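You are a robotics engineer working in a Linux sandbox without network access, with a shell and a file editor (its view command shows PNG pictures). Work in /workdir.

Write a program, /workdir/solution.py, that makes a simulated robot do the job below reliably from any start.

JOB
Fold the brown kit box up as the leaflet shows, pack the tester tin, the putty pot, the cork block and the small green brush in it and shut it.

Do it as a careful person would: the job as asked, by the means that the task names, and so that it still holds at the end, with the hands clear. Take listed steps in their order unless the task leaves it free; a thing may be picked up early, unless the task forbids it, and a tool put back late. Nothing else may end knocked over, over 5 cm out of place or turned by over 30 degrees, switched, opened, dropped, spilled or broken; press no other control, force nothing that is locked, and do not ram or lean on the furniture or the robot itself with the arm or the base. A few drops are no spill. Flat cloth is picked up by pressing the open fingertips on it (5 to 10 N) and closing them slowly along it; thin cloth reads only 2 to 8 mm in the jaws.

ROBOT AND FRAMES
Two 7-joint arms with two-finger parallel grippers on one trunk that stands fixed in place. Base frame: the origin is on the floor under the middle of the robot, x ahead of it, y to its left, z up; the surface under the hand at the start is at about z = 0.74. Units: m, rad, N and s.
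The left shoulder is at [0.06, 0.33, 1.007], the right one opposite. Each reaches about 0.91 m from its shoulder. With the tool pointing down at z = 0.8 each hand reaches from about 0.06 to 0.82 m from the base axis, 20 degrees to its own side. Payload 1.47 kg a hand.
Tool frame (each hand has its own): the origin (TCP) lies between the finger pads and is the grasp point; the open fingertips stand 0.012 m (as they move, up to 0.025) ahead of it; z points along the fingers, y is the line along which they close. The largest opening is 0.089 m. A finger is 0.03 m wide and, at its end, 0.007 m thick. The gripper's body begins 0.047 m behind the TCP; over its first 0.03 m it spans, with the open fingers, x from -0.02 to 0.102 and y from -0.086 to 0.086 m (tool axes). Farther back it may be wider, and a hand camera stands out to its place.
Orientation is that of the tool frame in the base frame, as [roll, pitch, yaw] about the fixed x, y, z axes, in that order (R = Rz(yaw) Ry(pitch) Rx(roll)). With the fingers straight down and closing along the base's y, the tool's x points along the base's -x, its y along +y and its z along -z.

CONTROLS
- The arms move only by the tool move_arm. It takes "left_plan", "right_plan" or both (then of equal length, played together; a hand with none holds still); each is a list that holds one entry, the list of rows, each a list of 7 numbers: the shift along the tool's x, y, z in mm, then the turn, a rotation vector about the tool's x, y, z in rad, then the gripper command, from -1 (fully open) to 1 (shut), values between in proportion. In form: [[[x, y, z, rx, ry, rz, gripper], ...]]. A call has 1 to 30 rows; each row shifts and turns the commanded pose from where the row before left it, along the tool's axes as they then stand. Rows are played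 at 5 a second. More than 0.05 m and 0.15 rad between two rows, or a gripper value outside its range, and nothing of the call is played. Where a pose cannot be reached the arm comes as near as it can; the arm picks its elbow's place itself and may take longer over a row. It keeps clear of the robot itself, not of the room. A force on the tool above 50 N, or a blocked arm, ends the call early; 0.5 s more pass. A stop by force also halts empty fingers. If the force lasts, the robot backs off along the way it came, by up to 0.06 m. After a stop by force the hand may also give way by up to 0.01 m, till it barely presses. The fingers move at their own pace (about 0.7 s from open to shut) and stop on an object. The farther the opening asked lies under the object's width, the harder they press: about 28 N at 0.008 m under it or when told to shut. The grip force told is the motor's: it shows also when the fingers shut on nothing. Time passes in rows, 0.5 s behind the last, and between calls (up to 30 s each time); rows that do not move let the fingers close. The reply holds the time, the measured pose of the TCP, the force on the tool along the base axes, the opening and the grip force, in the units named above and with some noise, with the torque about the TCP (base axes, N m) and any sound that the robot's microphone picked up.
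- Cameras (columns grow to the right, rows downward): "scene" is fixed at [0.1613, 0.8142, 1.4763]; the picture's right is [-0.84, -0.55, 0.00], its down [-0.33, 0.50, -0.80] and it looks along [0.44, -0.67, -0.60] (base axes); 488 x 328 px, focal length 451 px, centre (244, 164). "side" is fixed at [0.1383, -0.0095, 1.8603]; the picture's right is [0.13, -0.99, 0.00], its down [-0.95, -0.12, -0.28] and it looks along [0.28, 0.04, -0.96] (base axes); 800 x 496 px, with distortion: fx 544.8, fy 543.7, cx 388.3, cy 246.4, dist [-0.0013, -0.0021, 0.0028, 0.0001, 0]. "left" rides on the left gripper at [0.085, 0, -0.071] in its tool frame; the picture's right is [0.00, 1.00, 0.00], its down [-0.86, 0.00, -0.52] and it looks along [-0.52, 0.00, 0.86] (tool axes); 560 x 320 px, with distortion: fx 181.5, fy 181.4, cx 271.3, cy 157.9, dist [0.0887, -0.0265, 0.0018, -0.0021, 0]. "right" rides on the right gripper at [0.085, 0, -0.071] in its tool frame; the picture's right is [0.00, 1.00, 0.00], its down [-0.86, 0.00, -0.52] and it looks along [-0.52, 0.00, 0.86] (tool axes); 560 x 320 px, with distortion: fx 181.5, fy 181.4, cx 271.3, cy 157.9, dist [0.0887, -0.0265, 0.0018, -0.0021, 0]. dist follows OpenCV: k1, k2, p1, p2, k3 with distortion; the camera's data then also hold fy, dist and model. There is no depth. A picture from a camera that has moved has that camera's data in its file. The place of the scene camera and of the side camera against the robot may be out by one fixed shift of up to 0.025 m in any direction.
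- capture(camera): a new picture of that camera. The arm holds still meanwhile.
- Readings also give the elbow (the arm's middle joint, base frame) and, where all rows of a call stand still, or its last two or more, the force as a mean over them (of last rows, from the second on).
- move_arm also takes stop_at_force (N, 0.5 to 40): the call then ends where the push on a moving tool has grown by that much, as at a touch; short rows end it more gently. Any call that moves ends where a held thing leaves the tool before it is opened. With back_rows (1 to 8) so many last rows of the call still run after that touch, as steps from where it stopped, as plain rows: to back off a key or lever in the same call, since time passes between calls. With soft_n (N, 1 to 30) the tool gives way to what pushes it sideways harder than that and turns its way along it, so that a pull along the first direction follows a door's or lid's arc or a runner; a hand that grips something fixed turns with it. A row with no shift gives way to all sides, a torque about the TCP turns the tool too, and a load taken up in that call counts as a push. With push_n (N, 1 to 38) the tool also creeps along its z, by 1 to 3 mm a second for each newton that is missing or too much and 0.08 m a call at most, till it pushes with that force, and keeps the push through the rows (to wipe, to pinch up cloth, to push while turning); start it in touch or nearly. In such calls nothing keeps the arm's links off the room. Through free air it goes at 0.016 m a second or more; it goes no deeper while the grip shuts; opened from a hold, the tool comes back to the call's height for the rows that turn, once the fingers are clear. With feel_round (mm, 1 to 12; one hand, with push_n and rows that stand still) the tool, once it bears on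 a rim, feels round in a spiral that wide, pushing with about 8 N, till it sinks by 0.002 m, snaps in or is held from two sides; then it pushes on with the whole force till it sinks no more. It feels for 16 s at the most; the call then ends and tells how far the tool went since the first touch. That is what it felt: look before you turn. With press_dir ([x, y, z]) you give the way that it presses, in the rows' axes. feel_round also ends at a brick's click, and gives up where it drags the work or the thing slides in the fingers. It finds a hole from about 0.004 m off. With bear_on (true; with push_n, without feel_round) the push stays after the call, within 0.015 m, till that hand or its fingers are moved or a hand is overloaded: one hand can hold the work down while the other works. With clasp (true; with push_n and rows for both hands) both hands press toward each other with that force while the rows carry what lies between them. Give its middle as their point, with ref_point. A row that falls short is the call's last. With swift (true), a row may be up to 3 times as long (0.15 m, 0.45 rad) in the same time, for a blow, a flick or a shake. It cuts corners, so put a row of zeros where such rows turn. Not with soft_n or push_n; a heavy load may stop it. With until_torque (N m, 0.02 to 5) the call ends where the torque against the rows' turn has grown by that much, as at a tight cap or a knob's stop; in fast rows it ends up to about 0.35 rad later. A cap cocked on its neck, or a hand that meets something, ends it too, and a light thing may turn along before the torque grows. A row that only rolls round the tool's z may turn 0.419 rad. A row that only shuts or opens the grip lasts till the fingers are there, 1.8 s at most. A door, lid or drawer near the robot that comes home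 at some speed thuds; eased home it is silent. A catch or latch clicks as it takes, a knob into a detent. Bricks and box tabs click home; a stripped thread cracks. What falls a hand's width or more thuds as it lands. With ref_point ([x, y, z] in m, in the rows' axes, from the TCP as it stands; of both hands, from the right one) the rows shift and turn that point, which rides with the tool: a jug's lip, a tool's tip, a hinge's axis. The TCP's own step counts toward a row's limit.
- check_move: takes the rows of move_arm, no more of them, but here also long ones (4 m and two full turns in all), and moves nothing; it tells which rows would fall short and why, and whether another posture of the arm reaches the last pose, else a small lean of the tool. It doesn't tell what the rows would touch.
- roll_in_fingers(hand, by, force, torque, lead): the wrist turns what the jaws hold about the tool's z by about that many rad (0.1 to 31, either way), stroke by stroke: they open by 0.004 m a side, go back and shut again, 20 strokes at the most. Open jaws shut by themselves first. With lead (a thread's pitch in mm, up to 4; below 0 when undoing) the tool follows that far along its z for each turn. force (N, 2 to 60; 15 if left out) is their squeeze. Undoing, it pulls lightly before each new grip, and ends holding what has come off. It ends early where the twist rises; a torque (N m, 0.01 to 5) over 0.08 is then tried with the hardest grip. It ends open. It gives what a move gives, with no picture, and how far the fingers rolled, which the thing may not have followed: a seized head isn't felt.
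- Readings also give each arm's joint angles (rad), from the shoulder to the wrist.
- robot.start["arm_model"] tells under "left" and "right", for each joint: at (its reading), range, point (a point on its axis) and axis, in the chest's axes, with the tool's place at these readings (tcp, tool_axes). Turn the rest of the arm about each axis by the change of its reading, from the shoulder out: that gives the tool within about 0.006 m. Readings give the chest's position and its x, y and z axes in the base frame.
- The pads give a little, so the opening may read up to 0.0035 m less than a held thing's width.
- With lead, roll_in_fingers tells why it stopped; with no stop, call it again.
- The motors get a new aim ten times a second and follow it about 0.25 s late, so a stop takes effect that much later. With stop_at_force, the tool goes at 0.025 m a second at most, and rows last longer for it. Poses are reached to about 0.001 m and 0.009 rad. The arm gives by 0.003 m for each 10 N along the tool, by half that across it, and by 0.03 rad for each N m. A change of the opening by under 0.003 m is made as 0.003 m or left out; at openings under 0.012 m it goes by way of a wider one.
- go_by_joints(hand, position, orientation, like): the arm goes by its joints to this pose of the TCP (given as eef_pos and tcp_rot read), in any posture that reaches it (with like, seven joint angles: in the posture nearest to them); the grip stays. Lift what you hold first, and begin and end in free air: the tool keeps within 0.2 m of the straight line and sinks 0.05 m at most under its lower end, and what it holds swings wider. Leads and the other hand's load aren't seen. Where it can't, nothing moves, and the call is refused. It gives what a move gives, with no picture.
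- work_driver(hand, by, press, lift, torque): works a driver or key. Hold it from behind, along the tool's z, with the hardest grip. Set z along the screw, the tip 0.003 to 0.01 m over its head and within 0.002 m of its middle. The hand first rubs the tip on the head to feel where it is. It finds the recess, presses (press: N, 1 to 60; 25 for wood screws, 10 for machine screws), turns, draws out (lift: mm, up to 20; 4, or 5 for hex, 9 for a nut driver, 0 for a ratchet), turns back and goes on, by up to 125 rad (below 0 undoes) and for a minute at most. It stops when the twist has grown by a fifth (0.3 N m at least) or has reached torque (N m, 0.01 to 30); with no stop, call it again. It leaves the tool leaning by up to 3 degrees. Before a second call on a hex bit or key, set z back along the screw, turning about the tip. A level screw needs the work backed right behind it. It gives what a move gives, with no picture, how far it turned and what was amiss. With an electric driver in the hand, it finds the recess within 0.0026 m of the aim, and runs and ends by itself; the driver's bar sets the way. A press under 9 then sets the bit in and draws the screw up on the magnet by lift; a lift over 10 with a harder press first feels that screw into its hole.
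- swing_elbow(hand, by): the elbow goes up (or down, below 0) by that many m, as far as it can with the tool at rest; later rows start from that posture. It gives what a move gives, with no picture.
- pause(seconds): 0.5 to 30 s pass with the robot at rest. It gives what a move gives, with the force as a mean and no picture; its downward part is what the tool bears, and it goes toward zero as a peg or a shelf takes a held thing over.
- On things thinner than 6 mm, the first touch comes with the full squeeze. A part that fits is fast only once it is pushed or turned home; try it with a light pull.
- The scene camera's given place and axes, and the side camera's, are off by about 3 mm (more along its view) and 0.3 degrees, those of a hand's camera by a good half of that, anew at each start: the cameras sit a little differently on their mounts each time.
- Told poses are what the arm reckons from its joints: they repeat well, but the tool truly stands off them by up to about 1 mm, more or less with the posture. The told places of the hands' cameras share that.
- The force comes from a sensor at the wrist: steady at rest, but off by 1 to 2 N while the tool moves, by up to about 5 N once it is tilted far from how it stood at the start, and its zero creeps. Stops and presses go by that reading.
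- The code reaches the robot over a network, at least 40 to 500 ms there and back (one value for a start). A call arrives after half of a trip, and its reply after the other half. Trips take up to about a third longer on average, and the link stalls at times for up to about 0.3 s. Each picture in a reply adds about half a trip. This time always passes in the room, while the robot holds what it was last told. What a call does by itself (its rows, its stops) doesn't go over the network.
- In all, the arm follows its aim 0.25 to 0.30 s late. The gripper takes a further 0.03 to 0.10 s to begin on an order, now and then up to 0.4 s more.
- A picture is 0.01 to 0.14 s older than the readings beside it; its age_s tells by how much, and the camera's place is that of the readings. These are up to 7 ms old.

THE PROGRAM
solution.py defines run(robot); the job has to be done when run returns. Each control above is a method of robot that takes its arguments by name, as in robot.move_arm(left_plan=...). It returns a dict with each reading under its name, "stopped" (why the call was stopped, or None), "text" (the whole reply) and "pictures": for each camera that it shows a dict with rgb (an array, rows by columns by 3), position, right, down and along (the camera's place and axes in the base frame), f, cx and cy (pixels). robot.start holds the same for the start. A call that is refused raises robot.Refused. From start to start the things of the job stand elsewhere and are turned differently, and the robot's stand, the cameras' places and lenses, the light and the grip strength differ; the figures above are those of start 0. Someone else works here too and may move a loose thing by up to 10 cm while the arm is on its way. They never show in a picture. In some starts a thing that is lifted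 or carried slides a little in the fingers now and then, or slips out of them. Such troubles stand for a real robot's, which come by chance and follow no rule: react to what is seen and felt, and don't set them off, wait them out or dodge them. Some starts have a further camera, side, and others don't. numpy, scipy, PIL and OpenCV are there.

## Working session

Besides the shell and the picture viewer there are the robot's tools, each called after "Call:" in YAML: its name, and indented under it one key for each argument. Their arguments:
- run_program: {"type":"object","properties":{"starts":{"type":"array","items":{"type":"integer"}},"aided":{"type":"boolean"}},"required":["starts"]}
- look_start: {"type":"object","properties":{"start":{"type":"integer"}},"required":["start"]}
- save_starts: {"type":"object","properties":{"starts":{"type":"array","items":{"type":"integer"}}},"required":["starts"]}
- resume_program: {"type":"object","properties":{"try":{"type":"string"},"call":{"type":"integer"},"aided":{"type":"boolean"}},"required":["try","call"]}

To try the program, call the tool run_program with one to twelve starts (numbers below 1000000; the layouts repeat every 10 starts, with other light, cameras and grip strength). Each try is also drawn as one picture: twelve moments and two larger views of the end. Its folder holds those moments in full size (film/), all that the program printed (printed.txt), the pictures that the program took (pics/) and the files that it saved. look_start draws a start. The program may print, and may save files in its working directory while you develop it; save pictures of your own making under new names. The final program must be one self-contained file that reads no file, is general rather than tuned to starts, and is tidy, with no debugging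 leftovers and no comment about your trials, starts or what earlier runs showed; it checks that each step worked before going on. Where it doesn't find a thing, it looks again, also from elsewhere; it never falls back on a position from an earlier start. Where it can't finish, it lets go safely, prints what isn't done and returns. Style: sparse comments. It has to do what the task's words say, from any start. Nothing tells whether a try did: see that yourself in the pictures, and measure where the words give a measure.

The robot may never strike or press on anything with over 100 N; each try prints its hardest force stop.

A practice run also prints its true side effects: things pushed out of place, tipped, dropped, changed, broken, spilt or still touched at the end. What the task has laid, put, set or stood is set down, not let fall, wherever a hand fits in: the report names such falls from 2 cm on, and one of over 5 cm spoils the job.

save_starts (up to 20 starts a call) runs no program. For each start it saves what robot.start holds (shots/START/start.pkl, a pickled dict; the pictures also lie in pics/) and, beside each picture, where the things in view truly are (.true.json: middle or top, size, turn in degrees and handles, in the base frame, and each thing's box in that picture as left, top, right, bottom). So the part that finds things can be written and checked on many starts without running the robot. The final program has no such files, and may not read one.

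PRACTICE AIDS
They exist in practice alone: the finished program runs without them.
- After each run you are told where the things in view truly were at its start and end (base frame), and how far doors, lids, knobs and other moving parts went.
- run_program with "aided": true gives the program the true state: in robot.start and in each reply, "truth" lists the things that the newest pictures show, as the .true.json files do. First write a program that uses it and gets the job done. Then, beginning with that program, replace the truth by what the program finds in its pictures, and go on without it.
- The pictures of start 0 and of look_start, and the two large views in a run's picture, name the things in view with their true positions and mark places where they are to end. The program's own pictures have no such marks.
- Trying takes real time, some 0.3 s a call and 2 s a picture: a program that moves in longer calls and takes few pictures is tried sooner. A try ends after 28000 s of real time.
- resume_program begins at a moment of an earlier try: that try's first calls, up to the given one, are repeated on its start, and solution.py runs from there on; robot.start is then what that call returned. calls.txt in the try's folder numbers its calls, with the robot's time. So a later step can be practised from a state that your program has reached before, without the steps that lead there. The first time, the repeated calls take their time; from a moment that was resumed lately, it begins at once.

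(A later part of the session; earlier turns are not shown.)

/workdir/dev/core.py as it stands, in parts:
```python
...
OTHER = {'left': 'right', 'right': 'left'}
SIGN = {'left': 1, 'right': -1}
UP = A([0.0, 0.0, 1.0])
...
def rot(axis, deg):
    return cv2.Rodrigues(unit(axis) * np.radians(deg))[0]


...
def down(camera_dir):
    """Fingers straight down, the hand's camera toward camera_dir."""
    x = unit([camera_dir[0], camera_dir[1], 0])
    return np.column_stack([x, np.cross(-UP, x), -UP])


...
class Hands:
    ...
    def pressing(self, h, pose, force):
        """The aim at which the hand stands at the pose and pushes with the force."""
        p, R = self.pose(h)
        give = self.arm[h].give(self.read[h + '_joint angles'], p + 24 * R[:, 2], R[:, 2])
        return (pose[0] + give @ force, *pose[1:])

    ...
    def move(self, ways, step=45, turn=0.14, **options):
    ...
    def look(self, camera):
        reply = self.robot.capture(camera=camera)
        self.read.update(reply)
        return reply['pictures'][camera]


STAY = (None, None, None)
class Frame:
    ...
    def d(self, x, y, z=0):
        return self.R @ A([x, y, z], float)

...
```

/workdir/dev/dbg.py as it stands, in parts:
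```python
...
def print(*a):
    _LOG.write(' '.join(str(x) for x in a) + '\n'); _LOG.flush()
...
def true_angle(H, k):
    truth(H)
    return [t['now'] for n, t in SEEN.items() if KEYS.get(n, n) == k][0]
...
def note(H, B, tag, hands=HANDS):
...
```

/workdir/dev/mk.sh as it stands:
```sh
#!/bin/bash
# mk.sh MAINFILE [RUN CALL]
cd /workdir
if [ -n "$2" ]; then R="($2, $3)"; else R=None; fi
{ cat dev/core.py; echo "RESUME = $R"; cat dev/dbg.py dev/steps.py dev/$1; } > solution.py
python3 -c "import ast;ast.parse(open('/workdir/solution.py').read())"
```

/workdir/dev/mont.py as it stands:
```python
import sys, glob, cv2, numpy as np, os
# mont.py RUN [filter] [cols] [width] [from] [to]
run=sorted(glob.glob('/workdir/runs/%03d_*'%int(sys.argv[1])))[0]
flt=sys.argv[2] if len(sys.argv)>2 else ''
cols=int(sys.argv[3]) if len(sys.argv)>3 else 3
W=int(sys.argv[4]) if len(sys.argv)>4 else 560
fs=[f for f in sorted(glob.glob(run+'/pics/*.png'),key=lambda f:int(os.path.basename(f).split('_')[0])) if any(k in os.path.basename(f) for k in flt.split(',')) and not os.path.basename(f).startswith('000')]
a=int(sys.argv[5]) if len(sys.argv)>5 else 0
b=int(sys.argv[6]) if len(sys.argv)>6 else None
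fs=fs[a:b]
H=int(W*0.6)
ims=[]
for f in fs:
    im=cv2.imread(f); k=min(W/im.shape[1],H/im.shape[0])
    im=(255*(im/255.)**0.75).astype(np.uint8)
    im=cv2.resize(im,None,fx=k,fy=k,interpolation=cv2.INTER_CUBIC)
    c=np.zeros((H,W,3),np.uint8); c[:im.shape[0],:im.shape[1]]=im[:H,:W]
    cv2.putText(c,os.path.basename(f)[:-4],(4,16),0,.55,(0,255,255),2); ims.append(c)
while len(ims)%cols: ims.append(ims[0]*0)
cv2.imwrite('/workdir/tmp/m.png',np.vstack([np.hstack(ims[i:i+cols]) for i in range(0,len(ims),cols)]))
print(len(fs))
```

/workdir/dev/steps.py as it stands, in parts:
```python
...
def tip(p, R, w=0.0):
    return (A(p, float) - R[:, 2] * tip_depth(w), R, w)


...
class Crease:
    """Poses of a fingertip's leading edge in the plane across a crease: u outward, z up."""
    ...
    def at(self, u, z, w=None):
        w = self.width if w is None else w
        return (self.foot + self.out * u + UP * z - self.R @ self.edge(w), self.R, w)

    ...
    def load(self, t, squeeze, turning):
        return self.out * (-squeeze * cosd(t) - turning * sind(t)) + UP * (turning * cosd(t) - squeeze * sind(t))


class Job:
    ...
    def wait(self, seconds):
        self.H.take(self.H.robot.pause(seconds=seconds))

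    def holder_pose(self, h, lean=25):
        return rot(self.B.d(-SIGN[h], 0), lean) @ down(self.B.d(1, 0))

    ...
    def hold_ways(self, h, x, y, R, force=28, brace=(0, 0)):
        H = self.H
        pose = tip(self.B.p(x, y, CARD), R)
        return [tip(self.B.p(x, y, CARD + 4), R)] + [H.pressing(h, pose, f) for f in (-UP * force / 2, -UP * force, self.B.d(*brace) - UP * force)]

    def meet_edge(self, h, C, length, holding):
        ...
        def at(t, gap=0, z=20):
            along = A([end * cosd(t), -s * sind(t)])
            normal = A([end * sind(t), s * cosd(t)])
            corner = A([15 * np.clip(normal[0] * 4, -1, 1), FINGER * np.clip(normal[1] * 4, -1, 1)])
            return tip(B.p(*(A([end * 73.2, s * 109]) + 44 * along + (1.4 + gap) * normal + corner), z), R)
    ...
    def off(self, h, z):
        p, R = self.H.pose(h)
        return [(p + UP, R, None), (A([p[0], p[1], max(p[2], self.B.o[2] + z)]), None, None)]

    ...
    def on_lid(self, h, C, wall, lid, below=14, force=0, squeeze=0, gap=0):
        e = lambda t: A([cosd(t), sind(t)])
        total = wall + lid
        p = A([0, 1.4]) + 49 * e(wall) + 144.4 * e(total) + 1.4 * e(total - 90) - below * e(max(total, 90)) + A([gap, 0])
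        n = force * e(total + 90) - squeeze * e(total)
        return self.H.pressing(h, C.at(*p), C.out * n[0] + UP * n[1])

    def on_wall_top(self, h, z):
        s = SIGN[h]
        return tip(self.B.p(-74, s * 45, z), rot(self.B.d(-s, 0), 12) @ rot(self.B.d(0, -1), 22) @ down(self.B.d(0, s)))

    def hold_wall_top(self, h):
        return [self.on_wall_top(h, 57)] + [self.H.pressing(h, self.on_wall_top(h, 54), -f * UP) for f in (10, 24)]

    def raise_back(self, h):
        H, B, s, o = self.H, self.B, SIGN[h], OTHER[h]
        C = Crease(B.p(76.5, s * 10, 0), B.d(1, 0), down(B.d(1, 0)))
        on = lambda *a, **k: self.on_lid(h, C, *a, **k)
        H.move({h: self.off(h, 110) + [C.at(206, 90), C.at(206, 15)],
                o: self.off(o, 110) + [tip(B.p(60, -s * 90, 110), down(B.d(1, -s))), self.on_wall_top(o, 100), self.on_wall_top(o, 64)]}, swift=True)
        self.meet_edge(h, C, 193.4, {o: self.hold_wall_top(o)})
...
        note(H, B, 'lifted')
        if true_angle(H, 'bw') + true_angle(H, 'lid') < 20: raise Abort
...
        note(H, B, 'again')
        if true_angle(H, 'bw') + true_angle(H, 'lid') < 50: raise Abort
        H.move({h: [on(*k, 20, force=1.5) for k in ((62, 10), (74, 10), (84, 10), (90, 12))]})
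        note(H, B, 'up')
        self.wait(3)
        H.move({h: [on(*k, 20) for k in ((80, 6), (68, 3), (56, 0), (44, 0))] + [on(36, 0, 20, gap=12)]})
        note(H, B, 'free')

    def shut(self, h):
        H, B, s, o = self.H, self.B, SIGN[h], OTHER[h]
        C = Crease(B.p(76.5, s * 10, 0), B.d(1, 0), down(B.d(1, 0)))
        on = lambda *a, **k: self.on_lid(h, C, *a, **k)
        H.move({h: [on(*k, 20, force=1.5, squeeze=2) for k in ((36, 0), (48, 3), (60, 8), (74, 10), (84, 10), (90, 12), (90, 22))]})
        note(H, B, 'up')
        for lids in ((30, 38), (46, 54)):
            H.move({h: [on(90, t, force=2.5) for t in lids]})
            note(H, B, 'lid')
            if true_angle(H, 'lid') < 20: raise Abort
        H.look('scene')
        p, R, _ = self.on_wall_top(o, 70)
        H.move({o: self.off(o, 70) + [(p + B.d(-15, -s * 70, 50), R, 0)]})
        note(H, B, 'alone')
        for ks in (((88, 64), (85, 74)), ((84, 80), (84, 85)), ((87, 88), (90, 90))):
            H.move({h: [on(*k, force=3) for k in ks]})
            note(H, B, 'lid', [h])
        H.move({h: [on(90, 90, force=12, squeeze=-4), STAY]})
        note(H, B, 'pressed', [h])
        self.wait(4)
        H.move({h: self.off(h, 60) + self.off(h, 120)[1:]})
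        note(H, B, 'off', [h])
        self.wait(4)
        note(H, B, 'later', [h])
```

View /workdir/tmp/m.png

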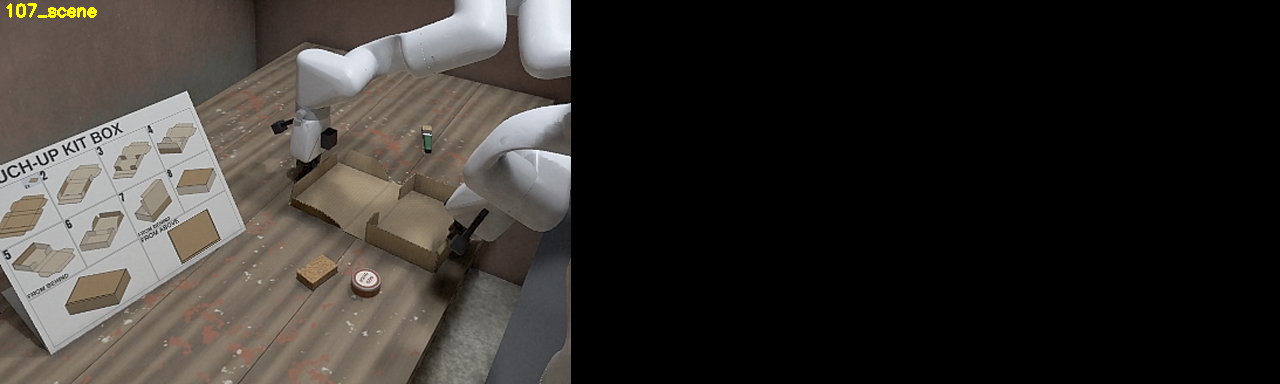

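```bash
cd /workdir && cat > dev/tape.py <<'E'
import sys,pickle,glob,numpy as np
np.set_printoptions(precision=1,suppress=True,linewidth=170)
s,it=pickle.load(open(glob.glob('/workdir/runs/%03d_*/tape.pkl'%int(sys.argv[1]))[0],'rb'))
for n in map(int,sys.argv[2:]):
    nm,kw,r=it[n-1]
    print('##',n,nm)
    for k,v in kw.items(): print(k,np.array(v[0]) if 'plan' in k else v)
    print('\n'.join(l for l in r['text'].split('\n') if not l.startswith('chest') and 'allow a turn' not in l))
E
python3 dev/tape.py 33 76 77; python3 dev/tape.py 32 77 | grep -A8 left_plan;  python3 dev/tape.py 32 77 | grep ^left_
```

```text
## 76 move_arm
right_plan [[  9.1  -7.4 -18.1   0.    0.   -0.    1. ]
 [  0.7 -18.3 -37.8   0.   -0.    0.    1. ]
 [  0.7 -18.3 -37.8   0.    0.    0.    1. ]
 [ 52.4 -10.9   3.8  -0.2  -0.    0.    1. ]
 [ 52.4 -11.4   0.8  -0.2  -0.    0.    1. ]
 [ -0.   -0.   75.    0.   -0.    0.    1. ]
 [  0.    0.    0.    0.    0.    0.    1. ]
 [  0.    0.    0.    0.    0.    0.    1. ]
 [  0.    0.    0.    0.    0.    0.    1. ]]
left_plan [[ -0.3  -0.3  -1.3  -0.   -0.    0.    1. ]
 [ -0.    0.1 -32.7  -0.    0.    0.    1. ]
 [-45.9  14.2  -8.1   0.    0.   -0.3   1. ]
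 [-48.    1.9  -8.1   0.    0.   -0.3   1. ]
 [-46.8 -10.6  -8.1   0.    0.   -0.3   1. ]
 [-43.2 -24.2   4.1  -0.1  -0.   -0.3   1. ]
 [-35.1 -35.3   0.2  -0.1  -0.   -0.3   1. ]
 [-24.4 -43.   -5.1  -0.1  -0.   -0.3   1. ]
 [  7.5 -13.2  32.6   0.    0.    0.    1. ]]
swift True
t: 153.8
left_eef_pos: [0.2935, 0.0208, 0.8257]
left_tcp_rot: [2.756, 0.213, 1.501]
left_wrist_force: [0.1, -0.4, 0.7]
left_moment: [0.08, 0.06, 0.03]
left_grip_width: 0.0
left_grip_force: 20.6
left_joint angles: [0.197, -0.183, 0.696, 2.826, -0.623, 0.056, 3.07]
left_elbow: [0.0399, 0.2999, 1.302]
right_eef_pos: [0.6692, -0.0642, 0.7792]
right_tcp_rot: [3.141, -0.002, -0.072]
right_wrist_force: [0.0, -0.2, 0.0]
right_moment: [0.03, 0.0, -0.01]
right_grip_width: 0.0
right_grip_force: 22.8
right_joint angles: [0.846, 1.028, -0.705, 1.237, 0.668, 1.108, 0.162]
right_elbow: [0.265, -0.1489, 1.1241]
## 77 move_arm
right_plan [[-3.6  0.1 11.   0.   0.   0.   1. ]
 [-2.8  0.5  6.4  0.   0.   0.   1. ]
 [-4.   0.   0.   0.   0.   0.   1. ]
 [-4.  -0.4  0.6  0.   0.   0.   1. ]
 [-2.4 -1.1  1.4  0.   0.   0.   1. ]
 [ 0.   0.   0.   0.   0.   0.   1. ]]
left_plan [[ 1.6 -2.5  6.2  0.   0.   0.   1. ]
 [ 3.8 -4.6  6.7  0.   0.   0.   1. ]
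 [ 4.4 -5.   5.6  0.   0.   0.   1. ]
 [ 0.   0.   0.   0.   0.   0.   1. ]
 [ 0.   0.   0.   0.   0.   0.   1. ]
 [ 0.   0.   0.   0.   0.   0.   1. ]]
t: 155.3
left_eef_pos: [0.297, 0.0188, 0.8165]
left_tcp_rot: [2.733, 0.209, 1.503]
left_wrist_force: [-1.2, 0.8, 4.5]
left_moment: [0.12, 0.02, 0.06]
left_grip_width: 0.0
left_grip_force: 20.1
left_joint angles: [-0.209, -0.211, 1.117, 2.826, -0.586, -0.014, 3.074]
left_elbow: [0.032, 0.276, 1.2981]
right_eef_pos: [0.6608, -0.0641, 0.7641]
right_tcp_rot: [3.14, 0.0, -0.07]
right_wrist_force: [-0.9, -0.7, 1.9]
right_moment: [-0.01, 0.01, 0.01]
right_grip_width: 0.0
right_grip_force: 22.6
right_joint angles: [0.862, 1.023, -0.693, 1.29, 0.674, 1.061, 0.154]
right_elbow: [0.262, -0.146, 1.1249]
stops so far: 1, the hardest at 64 N
stopped in row 5 (left hand): the force on the tool passed its limit at 64 N (the readings are from after the stop); the commanded pose is now the measured one
left_plan [[ 1.6 -2.6  6.3  0.   0.   0.   1. ]
 [ 3.1 -4.   5.9  0.   0.   0.   1. ]
 [ 3.2 -3.6  4.   0.   0.   0.   1. ]
 [ 0.   0.   0.   0.   0.   0.   1. ]
 [ 0.   0.   0.   0.   0.   0.   1. ]
 [ 0.   0.   0.   0.   0.   0.   1. ]]
t: 155.9
left_eef_pos: [0.3004, 0.0206, 0.8113]
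left_tcp_rot: [2.752, 0.215, 1.504]
left_plan [[ 1.6 -2.6  6.3  0.   0.   0.   1. ]
left_eef_pos: [0.3004, 0.0206, 0.8113]
left_tcp_rot: [2.752, 0.215, 1.504]
left_wrist_force: [0.7, 1.8, 22.2]
left_moment: [0.15, 0.15, 0.03]
left_grip_width: 0.0
left_grip_force: 20.0
left_joint angles: [-0.311, -0.183, 1.187, 2.817, -0.616, -0.03, 3.074]
left_elbow: [0.043, 0.273, 1.2991]
```

```bash
cd /workdir && python3 - <<'E'
s=open('dev/steps.py').read()
i=s.index("    def on_wall_top(")
j=s.index("    def raise_back(")
s=s[:i]+'''    def astride(self, h, z, w, y=55):
        s = SIGN[h]
        return tip(self.B.p(-73.2, s * (y + (z - 20) * 0.27), z), rot(self.B.d(-s, 0), 15) @ down(self.B.d(0, s)), w)

'''+s[j:]
s=s.replace('''o: self.off(o, 110) + [tip(B.p(60, -s * 90, 110), down(B.d(1, -s))), self.on_wall_top(o, 100), self.on_wall_top(o, 64)]}, swift=True)
        self.meet_edge(h, C, 193.4, {o: self.hold_wall_top(o)})''','''o: self.off(o, 110) + [tip(B.p(hold[0], -s * 60, 100), Rh), tip(B.p(*hold, 70), Rh), tip(B.p(*hold, 15), Rh)]}, swift=True)
        self.meet_edge(h, C, 193.4, {o: self.hold_ways(o, *hold, Rh, 24, (3, 0))})''')
s=s.replace('''        on = lambda *a, **k: self.on_lid(h, C, *a, **k)
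        H.move({h: self.off(h, 110) + [C.at(206''','''        on = lambda *a, **k: self.on_lid(h, C, *a, **k)
        Rh, hold = self.holder_pose(o), (-35, -s * 22)
        H.move({h: self.off(h, 110) + [C.at(206''')
s=s.replace('''        H.move({h: [on(*k, 20, force=1.5, squeeze=2) for k in ((36, 0)''','''        H.move({o: self.off(o, 75) + [self.astride(o, 90, 35), self.astride(o, 65, 35)]}, swift=True)
        H.move({o: [self.astride(o, 22, 35), self.astride(o, 22, 0), STAY, STAY]})
        note(H, B, 'pinched')
        H.move({h: [on(*k, 20, force=1.5, squeeze=2) for k in ((36, 0)''')
s=s.replace('''(90, 12), (90, 22))]})
        note(H, B, 'up')
''','''(90, 12), (90, 20), (90, 16))]})
        note(H, B, 'up')
        if true_angle(H, 'bw') < 70: raise Abort
        p, R, _ = self.astride(o, 65, 30)
        H.move({o: [(None, None, 30), STAY, self.astride(o, 65, 30), (p + B.d(-15, -s * 110, 20), R, 30)]})
        note(H, B, 'alone')
''')
s=s.replace('''        p, R, _ = self.on_wall_top(o, 70)
        H.move({o: self.off(o, 70) + [(p + B.d(-15, -s * 70, 50), R, 0)]})
        note(H, B, 'alone')
''','')
open('dev/steps.py','w').write(s)
E
dev/mk.sh x3.py 29 75
```

```text
(no output)
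```

Call:
resume_program:
  try: "029_start0"
  call: 75
  aided: true

```text
start 0: the program ran to its end; ended at 187 s after 18 calls; force stops 1, the hardest at 56 N; side effects: kit box flap is still touched; picture: runs/034_start0/film.png
truly, at the start (base frame, m): brown kit box middle [0.499, -0.045, 0.741], turned -94.0 degrees; tester tin middle [0.402, 0.176, 0.751], turned 90.0 degrees; brown kit box inside top [0.5, -0.045, 0.743], turned -94.0 degrees; putty pot middle [0.344, -0.274, 0.751], turned 96.0 degrees; cork block middle [0.491, 0.198, 0.75], turned 76.0 degrees; small green brush middle [0.494, -0.371, 0.748], turned -67.0 degrees; brown kit box right side middle [0.489, -0.176, 0.741], turned to 0.0 degrees (shut 90.0, open 0.0); brown kit box right front ear middle [0.387, -0.168, 0.741], turned to -0.0 degrees (shut 90.0, open 0.0); brown kit box right back ear middle [0.589, -0.183, 0.741], turned to 0.0 degrees (shut 90.0, open 0.0); brown kit box left front ear middle [0.406, 0.093, 0.741], turned to -0.0 degrees (shut 90.0, open 0.0); brown kit box right lid wing middle [0.69, -0.18, 0.741], turned to 0.0 degrees (shut 90.0, open 0.0); brown kit box front wall middle [0.398, -0.038, 0.741], turned to -0.0 degrees (shut 90.0, open 0.0); brown kit box back wall middle [0.6, -0.053, 0.741], turned to -0.0 degrees (shut 90.0, open 0.0); brown kit box wall top middle [0.37, -0.036, 0.741], turned to -0.0 degrees (shut 90.0, open 0.0); brown kit box left side middle [0.508, 0.086, 0.741], turned to 0.0 degrees (shut 90.0, open 0.0); brown kit box inner wall middle [0.343, -0.034, 0.741], turned to -0.0 degrees (shut 90.0, open 0.0)
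truly, at the end (base frame, m): brown kit box middle [0.205, -0.005, 0.776], turned -89.0 degrees; tester tin middle [0.402, 0.176, 0.751], turned 90.0 degrees; brown kit box inside top [0.208, -0.005, 0.777], turned -89.0 degrees; putty pot middle [0.344, -0.274, 0.751], turned 96.0 degrees; cork block middle [0.491, 0.198, 0.75], turned 76.0 degrees; brown kit box lid middle [0.323, -0.003, 0.813], turned to 89.8 degrees (shut 90.0, open 0.0); brown kit box left lid wing middle [0.304, 0.106, 0.816], turned to 67.4 degrees (shut 90.0, open 0.0); brown kit box lid flap middle [0.303, -0.004, 0.882], turned to 98.9 degrees (shut 90.0, open 0.0); brown kit box right lid wing middle [0.307, -0.113, 0.816], turned to 67.1 degrees (shut 90.0, open 0.0); brown kit box right back ear middle [0.286, -0.083, 0.764], turned to 82.8 degrees (shut 90.0, open 0.0); brown kit box left side middle [0.215, 0.102, 0.798], turned to 89.3 degrees (shut 90.0, open 0.0); brown kit box back wall middle [0.298, -0.004, 0.742], turned to 27.2 degrees (shut 90.0, open 0.0); brown kit box left back ear middle [0.282, 0.075, 0.764], turned to 85.9 degrees (shut 90.0, open 0.0); brown kit box right side middle [0.219, -0.112, 0.798], turned to 89.1 degrees (shut 90.0, open 0.0); brown kit box wall top middle [0.162, -0.006, 0.854], turned to 87.3 degrees (shut 90.0, open 0.0); brown kit box front wall middle [0.148, -0.006, 0.833], turned to 89.4 degrees (shut 90.0, open 0.0)
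truly, parts that move: brown kit box right side turns from 90 (shut) to 0 (open) degrees: 0 at the start, 0 to 89.4 on the way, 89.1 at the end; brown kit box right front ear turns from 90 (shut) to 0 (open) degrees: -0 at the start, -0 to -0 on the way, -0 at the end; brown kit box right back ear turns from 90 (shut) to 0 (open) degrees: 0 at the start, 0 to 88.6 on the way, 82.8 at the end; brown kit box left front ear turns from 90 (shut) to 0 (open) degrees: -0 at the start, -0 to -0 on the way, -0 at the end; brown kit box right lid wing turns from 90 (shut) to 0 (open) degrees: 0 at the start, 0 to 67.2 on the way, 67.1 at the end; brown kit box front wall turns from 90 (shut) to 0 (open) degrees: -0 at the start, -0 to 89.6 on the way, 89.4 at the end; brown kit box back wall turns from 90 (shut) to 0 (open) degrees: -0 at the start, -0 to 76.3 on the way, 27.2 at the end; brown kit box wall top turns from 90 (shut) to 0 (open) degrees: -0 at the start, -0 to 88.6 on the way, 87.3 at the end
```

```bash
cd /workdir && sed -n '/^#73/,$p' runs/034_start0/log.txt; python3 dev/mont.py 34 '' 2 640 1
```

```text
#73 149.4 free      l[196.6 132.4  51.9] F[-0.2  0.1  0. ] w0 lw=68 box[-1. -0.  2.] 0 t0
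#77 155.0 edge      l[-34.7  22.7   3. ] F[-2.9  2.5 26.4] w0 r[284.5  -9.7  -0.1] F[ 6.1 -1.   3.9] w0 box[0. 0. 1.] 0 t0
edge -0.43732634404807413 -0.2644780865507528
#78 157.1 lifted    l[-34.7  22.7   3. ] F[-3.   2.7 26.7] w0 r[235.1  -9.3 120. ] F[ 2.2 -1.2  0.7] w0 bw=15 lid=32 box[0. 0. 1.] 0 t0
#79 160.3 again     l[-34.7  22.6   3. ] F[-3.4  0.8 24.9] w0 r[190.6  -9.1 137.9] F[ 1.   0.4 -0.4] w0 bw=28 lid=39 box[0. 0. 1.] 0 t0
#80 161.9 up        l[-34.7  22.6   2.9] F[-4.1  1.6 25.3] w0 r[ 66.9  -8.8 172.3] F[4.5 0.6 0.7] w0 bw=68 box[0. 0. 1.] 0 t0
#82 168.6 free      l[-34.7  22.6   3. ] F[-3.4  1.  24.8] w0 r[260.1  -9.6  95. ] F[-0.3 -0.4 -0.5] w0 bw=30 lid=19 box[0. 0. 1.] 0 t0
#84 174.1 pinched   l[-73.6  55.4  21.5] F[-0.1  0.2  0.5] w10 r[260.7  -9.8  94.5] F[-0.2 -0.3 -0.2] w0 box[0. 0. 2.] 0 t0
#85 177.8 up        l[-73.8  55.5  21.3] F[-0.7  0.1  0.1] w10 r[ 58.5  -9.7 167.8] F[ 0.5 -0.2  0.2] w0 bw=76 lbe=89 lid=35 rbe=89 box[0. 0. 2.] 0 t0
#86 180.9 alone     l[-88.3 177.   84.7] F[-0.   0.2  0.2] w30 r[ 58.3  -9.7 167.5] F[ 0.  -0.1 -0.2] w0 bw=41 lbe=87 lid=21 rbe=85 wt=87 box[-129.   18.    0.] 1 t4
#87 182.1 lid       l[-87.4 176.2  84.4] F[0.  0.  0.3] w30 r[ 10.6  -9.6 152.2] F[ 0.  -0.3 -0.1] w0 box[-132.   20.   -4.] 4 t16
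#88 183.2 lid       l[-87.5 176.4  84.3] F[0.1 0.2 0.2] w30 r[-13.8 -10.4 126.5] F[0.3 0.  1. ] w0 bw=51 lid=28 box[-135.   20.   -2.] 4 t10
#90 184.5 lid       r[-24.7  -9.7  99.1] F[1.7 1.  5.4] w0 bw=30 iw=92 lid=61 rbe=84 box[-161.   18.    2.] 5 t0
#91 185.6 lid       r[-31.1 -10.2  76. ] F[1.  0.9 3.5] w0 bw=27 lid=88 box[-170.   17.   34.] 5 t25
stopped: stopped in row 2 (right hand): the force on the tool passed its limit at 56 N (the readings are from after the stop); th
abort
2
```

View /workdir/tmp/m.png

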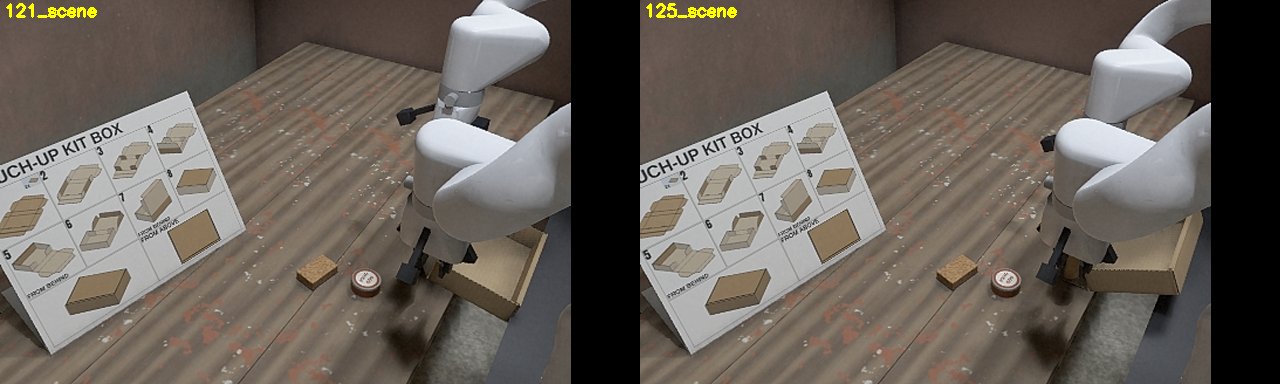

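```bash
cd /workdir && python3 - <<'E'
s=open('dev/steps.py').read()
i=s.index("    def raise_back(")
s=s[:i]+'''    def on_wall_top(self, h, z):
        return tip(self.B.p(-82, SIGN[h] * 40, z), down(self.B.d(-1, 0)))

    def hold_wall_top(self, h):
        return [self.on_wall_top(h, 55)] + [self.H.pressing(h, self.on_wall_top(h, 51.5), -f * UP) for f in (10, 22)]

    def raise_back(self, h):
        H, B, s, o = self.H, self.B, SIGN[h], OTHER[h]
        C = Crease(B.p(76.5, s * 10, 0), B.d(1, 0), down(B.d(1, 0)))
        on = lambda *a, **k: self.on_lid(h, C, *a, **k)
        H.move({h: self.off(h, 110) + [C.at(206, 90), C.at(206, 15)],
                o: self.off(o, 110) + [tip(B.p(40, -s * 120, 110), down(B.d(0, s))), self.on_wall_top(o, 100), self.on_wall_top(o, 64)]}, swift=True)
        self.meet_edge(h, C, 193.4, {o: self.hold_wall_top(o)})
        print(H.read[o + '_joint angles'])
        H.move({h: [on(*k, below=0, force=1.6, squeeze=7) for k in ((0, 0), (0.5, 0.5), (2, 2), (5, 5), (11, 10), (20, 13), (30, 14))]})
        note(H, B, 'lifted')
        if true_angle(H, 'bw') + true_angle(H, 'lid') < 20: raise Abort
        H.move({h: [on(22, 5, 0, squeeze=5), on(12, 0, 0, squeeze=3), on(8, 0, 0, gap=6), on(7, 0, 20, gap=6), on(5, 6, 20, squeeze=7)]
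                + [on(*k, 20, force=1.6, squeeze=7) for k in ((6, 9), (11, 14), (23, 15), (36, 14), (49, 12))]})
        note(H, B, 'again')
        if true_angle(H, 'bw') + true_angle(H, 'lid') < 50: raise Abort
        H.move({h: [on(*k, 20, force=1.5) for k in ((60, 12), (70, 12), (80, 12))] + [C.at(2, 140), C.at(1, 100)]})
        note(H, B, 'up')
        H.move({h: [C.at(1.5, 70), H.pressing(h, C.at(1.4, 38), -8 * C.out), STAY]})
        note(H, B, 'upright')
        self.wait(6)
        note(H, B, 'held')
        H.move({h: [C.at(6, 70), C.at(15, 120), C.at(30, 160)] + [on(*k, 20) for k in ((58, 12), (46, 12))] + [on(34, 12, 20, gap=12)]})
        note(H, B, 'free')

    def shut(self, h):
        H, B, s, o = self.H, self.B, SIGN[h], OTHER[h]
        C = Crease(B.p(76.5, s * 10, 0), B.d(1, 0), down(B.d(1, 0)))
        on = lambda *a, **k: self.on_lid(h, C, *a, **k)
        H.move({h: [on(*k, 20, force=1.5, squeeze=2) for k in ((36, 12), (48, 12), (60, 12), (70, 12), (80, 12))] + [C.at(2, 140), C.at(1, 100)]})
        note(H, B, 'up')
        for lids in ((10, 20), (30, 38), (45, 52)):
            H.move({h: [on(90, t, 92 - t / 3, force=4) for t in lids]})
            note(H, B, 'lid')
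            if true_angle(H, 'lid') < 10: raise Abort
        H.look('scene')
        H.move({h: [on(90, 57, 70, force=4)]})
        H.move({o: self.off(o, 70) + [tip(B.p(-100, -s * 130, 110), H.aim[o][1])]})
        note(H, B, 'alone')
        for ks in (((88, 66, 64), (86, 74, 58)), ((85, 80, 52), (85, 85, 46)), ((87, 88, 40), (90, 90, 32))):
            H.move({h: [on(*k, force=3) for k in ks]})
            note(H, B, 'lid', [h])
        H.move({h: [on(90, 90, 30, force=12, squeeze=-4), STAY]})
        note(H, B, 'pressed', [h])
        self.wait(4)
        H.move({h: self.off(h, 60) + self.off(h, 120)[1:]})
        note(H, B, 'off', [h])
        self.wait(4)
        note(H, B, 'later', [h])
'''
open('dev/steps.py','w').write(s)
E
dev/mk.sh x3.py 29 75
```

```text
(no output)
```

Call:
resume_program:
  try: "029_start0"
  call: 75
  aided: true

```text
start 0: the program ran to its end; ended at 176 s after 10 calls; force stops 1, the hardest at 75 N; side effects: kit box roll is still touched; kit box flap is still touched; picture: runs/035_start0/film.png
truly, at the start (base frame, m): brown kit box middle [0.499, -0.045, 0.741], turned -94.0 degrees; tester tin middle [0.402, 0.176, 0.751], turned 90.0 degrees; brown kit box inside top [0.5, -0.045, 0.743], turned -94.0 degrees; putty pot middle [0.344, -0.274, 0.751], turned 96.0 degrees; cork block middle [0.491, 0.198, 0.75], turned 76.0 degrees; small green brush middle [0.494, -0.371, 0.748], turned -67.0 degrees; brown kit box right side middle [0.489, -0.176, 0.741], turned to 0.0 degrees (shut 90.0, open 0.0); brown kit box right front ear middle [0.387, -0.168, 0.741], turned to -0.0 degrees (shut 90.0, open 0.0); brown kit box right back ear middle [0.589, -0.183, 0.741], turned to 0.0 degrees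 (shut 90.0, open 0.0); brown kit box left front ear middle [0.406, 0.093, 0.741], turned to -0.0 degrees (shut 90.0, open 0.0); brown kit box right lid wing middle [0.69, -0.18, 0.741], turned to 0.0 degrees (shut 90.0, open 0.0); brown kit box front wall middle [0.398, -0.038, 0.741], turned to -0.0 degrees (shut 90.0, open 0.0); brown kit box back wall middle [0.6, -0.053, 0.741], turned to -0.0 degrees (shut 90.0, open 0.0); brown kit box wall top middle [0.37, -0.036, 0.741], turned to -0.0 degrees (shut 90.0, open 0.0); brown kit box left side middle [0.508, 0.086, 0.741], turned to 0.0 degrees (shut 90.0, open 0.0); brown kit box inner wall middle [0.343, -0.034, 0.741], turned to -0.0 degrees (shut 90.0, open 0.0)
truly, at the end (base frame, m): brown kit box middle [0.372, -0.035, 0.741], turned -94.0 degrees; tester tin middle [0.402, 0.176, 0.751], turned 90.0 degrees; brown kit box inside top [0.373, -0.035, 0.743], turned -94.0 degrees; putty pot middle [0.344, -0.274, 0.751], turned 96.0 degrees; cork block middle [0.491, 0.198, 0.75], turned 76.0 degrees; small green brush middle [0.494, -0.371, 0.748], turned -67.0 degrees; brown kit box lid flap middle [0.474, -0.042, 0.88], turned to 102.5 degrees (shut 90.0, open 0.0); brown kit box wall top middle [0.298, -0.03, 0.791], turned to 89.4 degrees (shut 90.0, open 0.0); brown kit box front wall middle [0.295, -0.029, 0.766], turned to 89.4 degrees (shut 90.0, open 0.0); brown kit box inner wall middle [0.302, -0.03, 0.767], turned to 89.8 degrees (shut 90.0, open 0.0); brown kit box lid middle [0.495, -0.044, 0.813], turned to 91.2 degrees (shut 90.0, open 0.0); brown kit box left side middle [0.379, 0.071, 0.766], turned to 91.4 degrees (shut 90.0, open 0.0); brown kit box right lid wing middle [0.473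, -0.157, 0.816], turned to 49.9 degrees (shut 90.0, open 0.0); brown kit box left lid wing middle [0.489, 0.071, 0.816], turned to 49.9 degrees (shut 90.0, open 0.0); brown kit box right back ear middle [0.442, -0.119, 0.766], turned to 83.4 degrees (shut 90.0, open 0.0); brown kit box left back ear middle [0.452, 0.038, 0.765], turned to 86.2 degrees (shut 90.0, open 0.0)
truly, parts that move: brown kit box right side turns from 90 (shut) to 0 (open) degrees: 0 at the start, 0 to 90.6 on the way, 90.6 at the end; brown kit box right front ear turns from 90 (shut) to 0 (open) degrees: -0 at the start, -0 to -0 on the way, -0 at the end; brown kit box right back ear turns from 90 (shut) to 0 (open) degrees: 0 at the start, 0 to 85.2 on the way, 83.4 at the end; brown kit box left front ear turns from 90 (shut) to 0 (open) degrees: -0 at the start, -0 to -0 on the way, -0 at the end; brown kit box right lid wing turns from 90 (shut) to 0 (open) degrees: 0 at the start, 0 to 67.2 on the way, 49.9 at the end; brown kit box front wall turns from 90 (shut) to 0 (open) degrees: -0 at the start, -0 to 90.5 on the way, 89.4 at the end; brown kit box back wall turns from 90 (shut) to 0 (open) degrees: -0 at the start, -0 to 40.1 on the way, -0 at the end; brown kit box wall top turns from 90 (shut) to 0 (open) degrees: -0 at the start, -0 to 89.4 on the way, 89.4 at the end
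```

```bash
cd /workdir && sed -n '/^#73/,$p' runs/035_start0/log.txt; python3 dev/mont.py 35 '' 2 640 1
```

```text
#73 149.4 free      l[196.6 132.4  51.9] F[-0.2  0.1  0. ] w0 lw=68 box[-1. -0.  2.] 0 t0
#77 156.0 edge      l[-81.2  40.4  51.1] F[-0.4  2.8 23.1] w0 r[284.7 -10.5  -0.2] F[ 5.7 -1.2  4.3] w0 box[0. 0. 2.] 0 t0
edge -0.16298589603547953 -0.3201222911145578
[0.99, 0.01, -0.054, 2.532, -0.01, 0.574, -2.264]
#78 158.1 lifted    l[-81.   40.4  51.1] F[-0.1  2.9 22.7] w0 r[235.   -9.3 119.9] F[ 2.1 -1.   0.6] w0 bw=15 lid=33 box[0. 0. 2.] 0 t0
#79 161.2 again     l[-81.8  40.3  51.1] F[-1.7  3.1 24. ] w0 r[190.9  -8.9 137.3] F[ 0.7 -0.1 -0.3] w0 bw=20 lid=47 box[-1. -1.  3.] 0 t1
#80 162.9 up        l[-81.3  40.2  51.1] F[-0.6  2.3 22.2] w0 r[ 92.9 -10.1  99.8] F[1.4 0.5 1.4] w0 bw=40 lid=79 rbe=85 box[-1. -1.  1.] 0 t0
#81 164.2 upright   l[-81.4  40.2  51.1] F[-0.7  2.4 22.8] w0 r[97.7 -8.2 48.1] F[ 8.8 -2.  18.5] w0 bw=6 lw=32 ls=92 lid=130 rbe=83 rw=32 box[-1. -1.  1.] 0 t0
#82 170.9 held      l[-81.5  40.2  51.1] F[-0.9  2.3 22.9] w0 r[98.4 -8.3 46.6] F[10.2 -1.3 16.3] w0 bw=4 lw=29 lid=132 rw=29 box[-1. -1.  1.] 0 t0
#83 173.4 free      l[-81.6  40.1  51. ] F[-1.3  2.1 22.7] w0 r[245.2  -9.7 111.8] F[0.1 0.1 0. ] w0 bw=17 lw=50 lid=79 rw=50 rs=91 box[-2. -1.  1.] 0 t0
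stopped: stopped in row 7 (right hand): the force on the tool passed its limit at 75 N (the readings are from after the stop); th
abort
1
```

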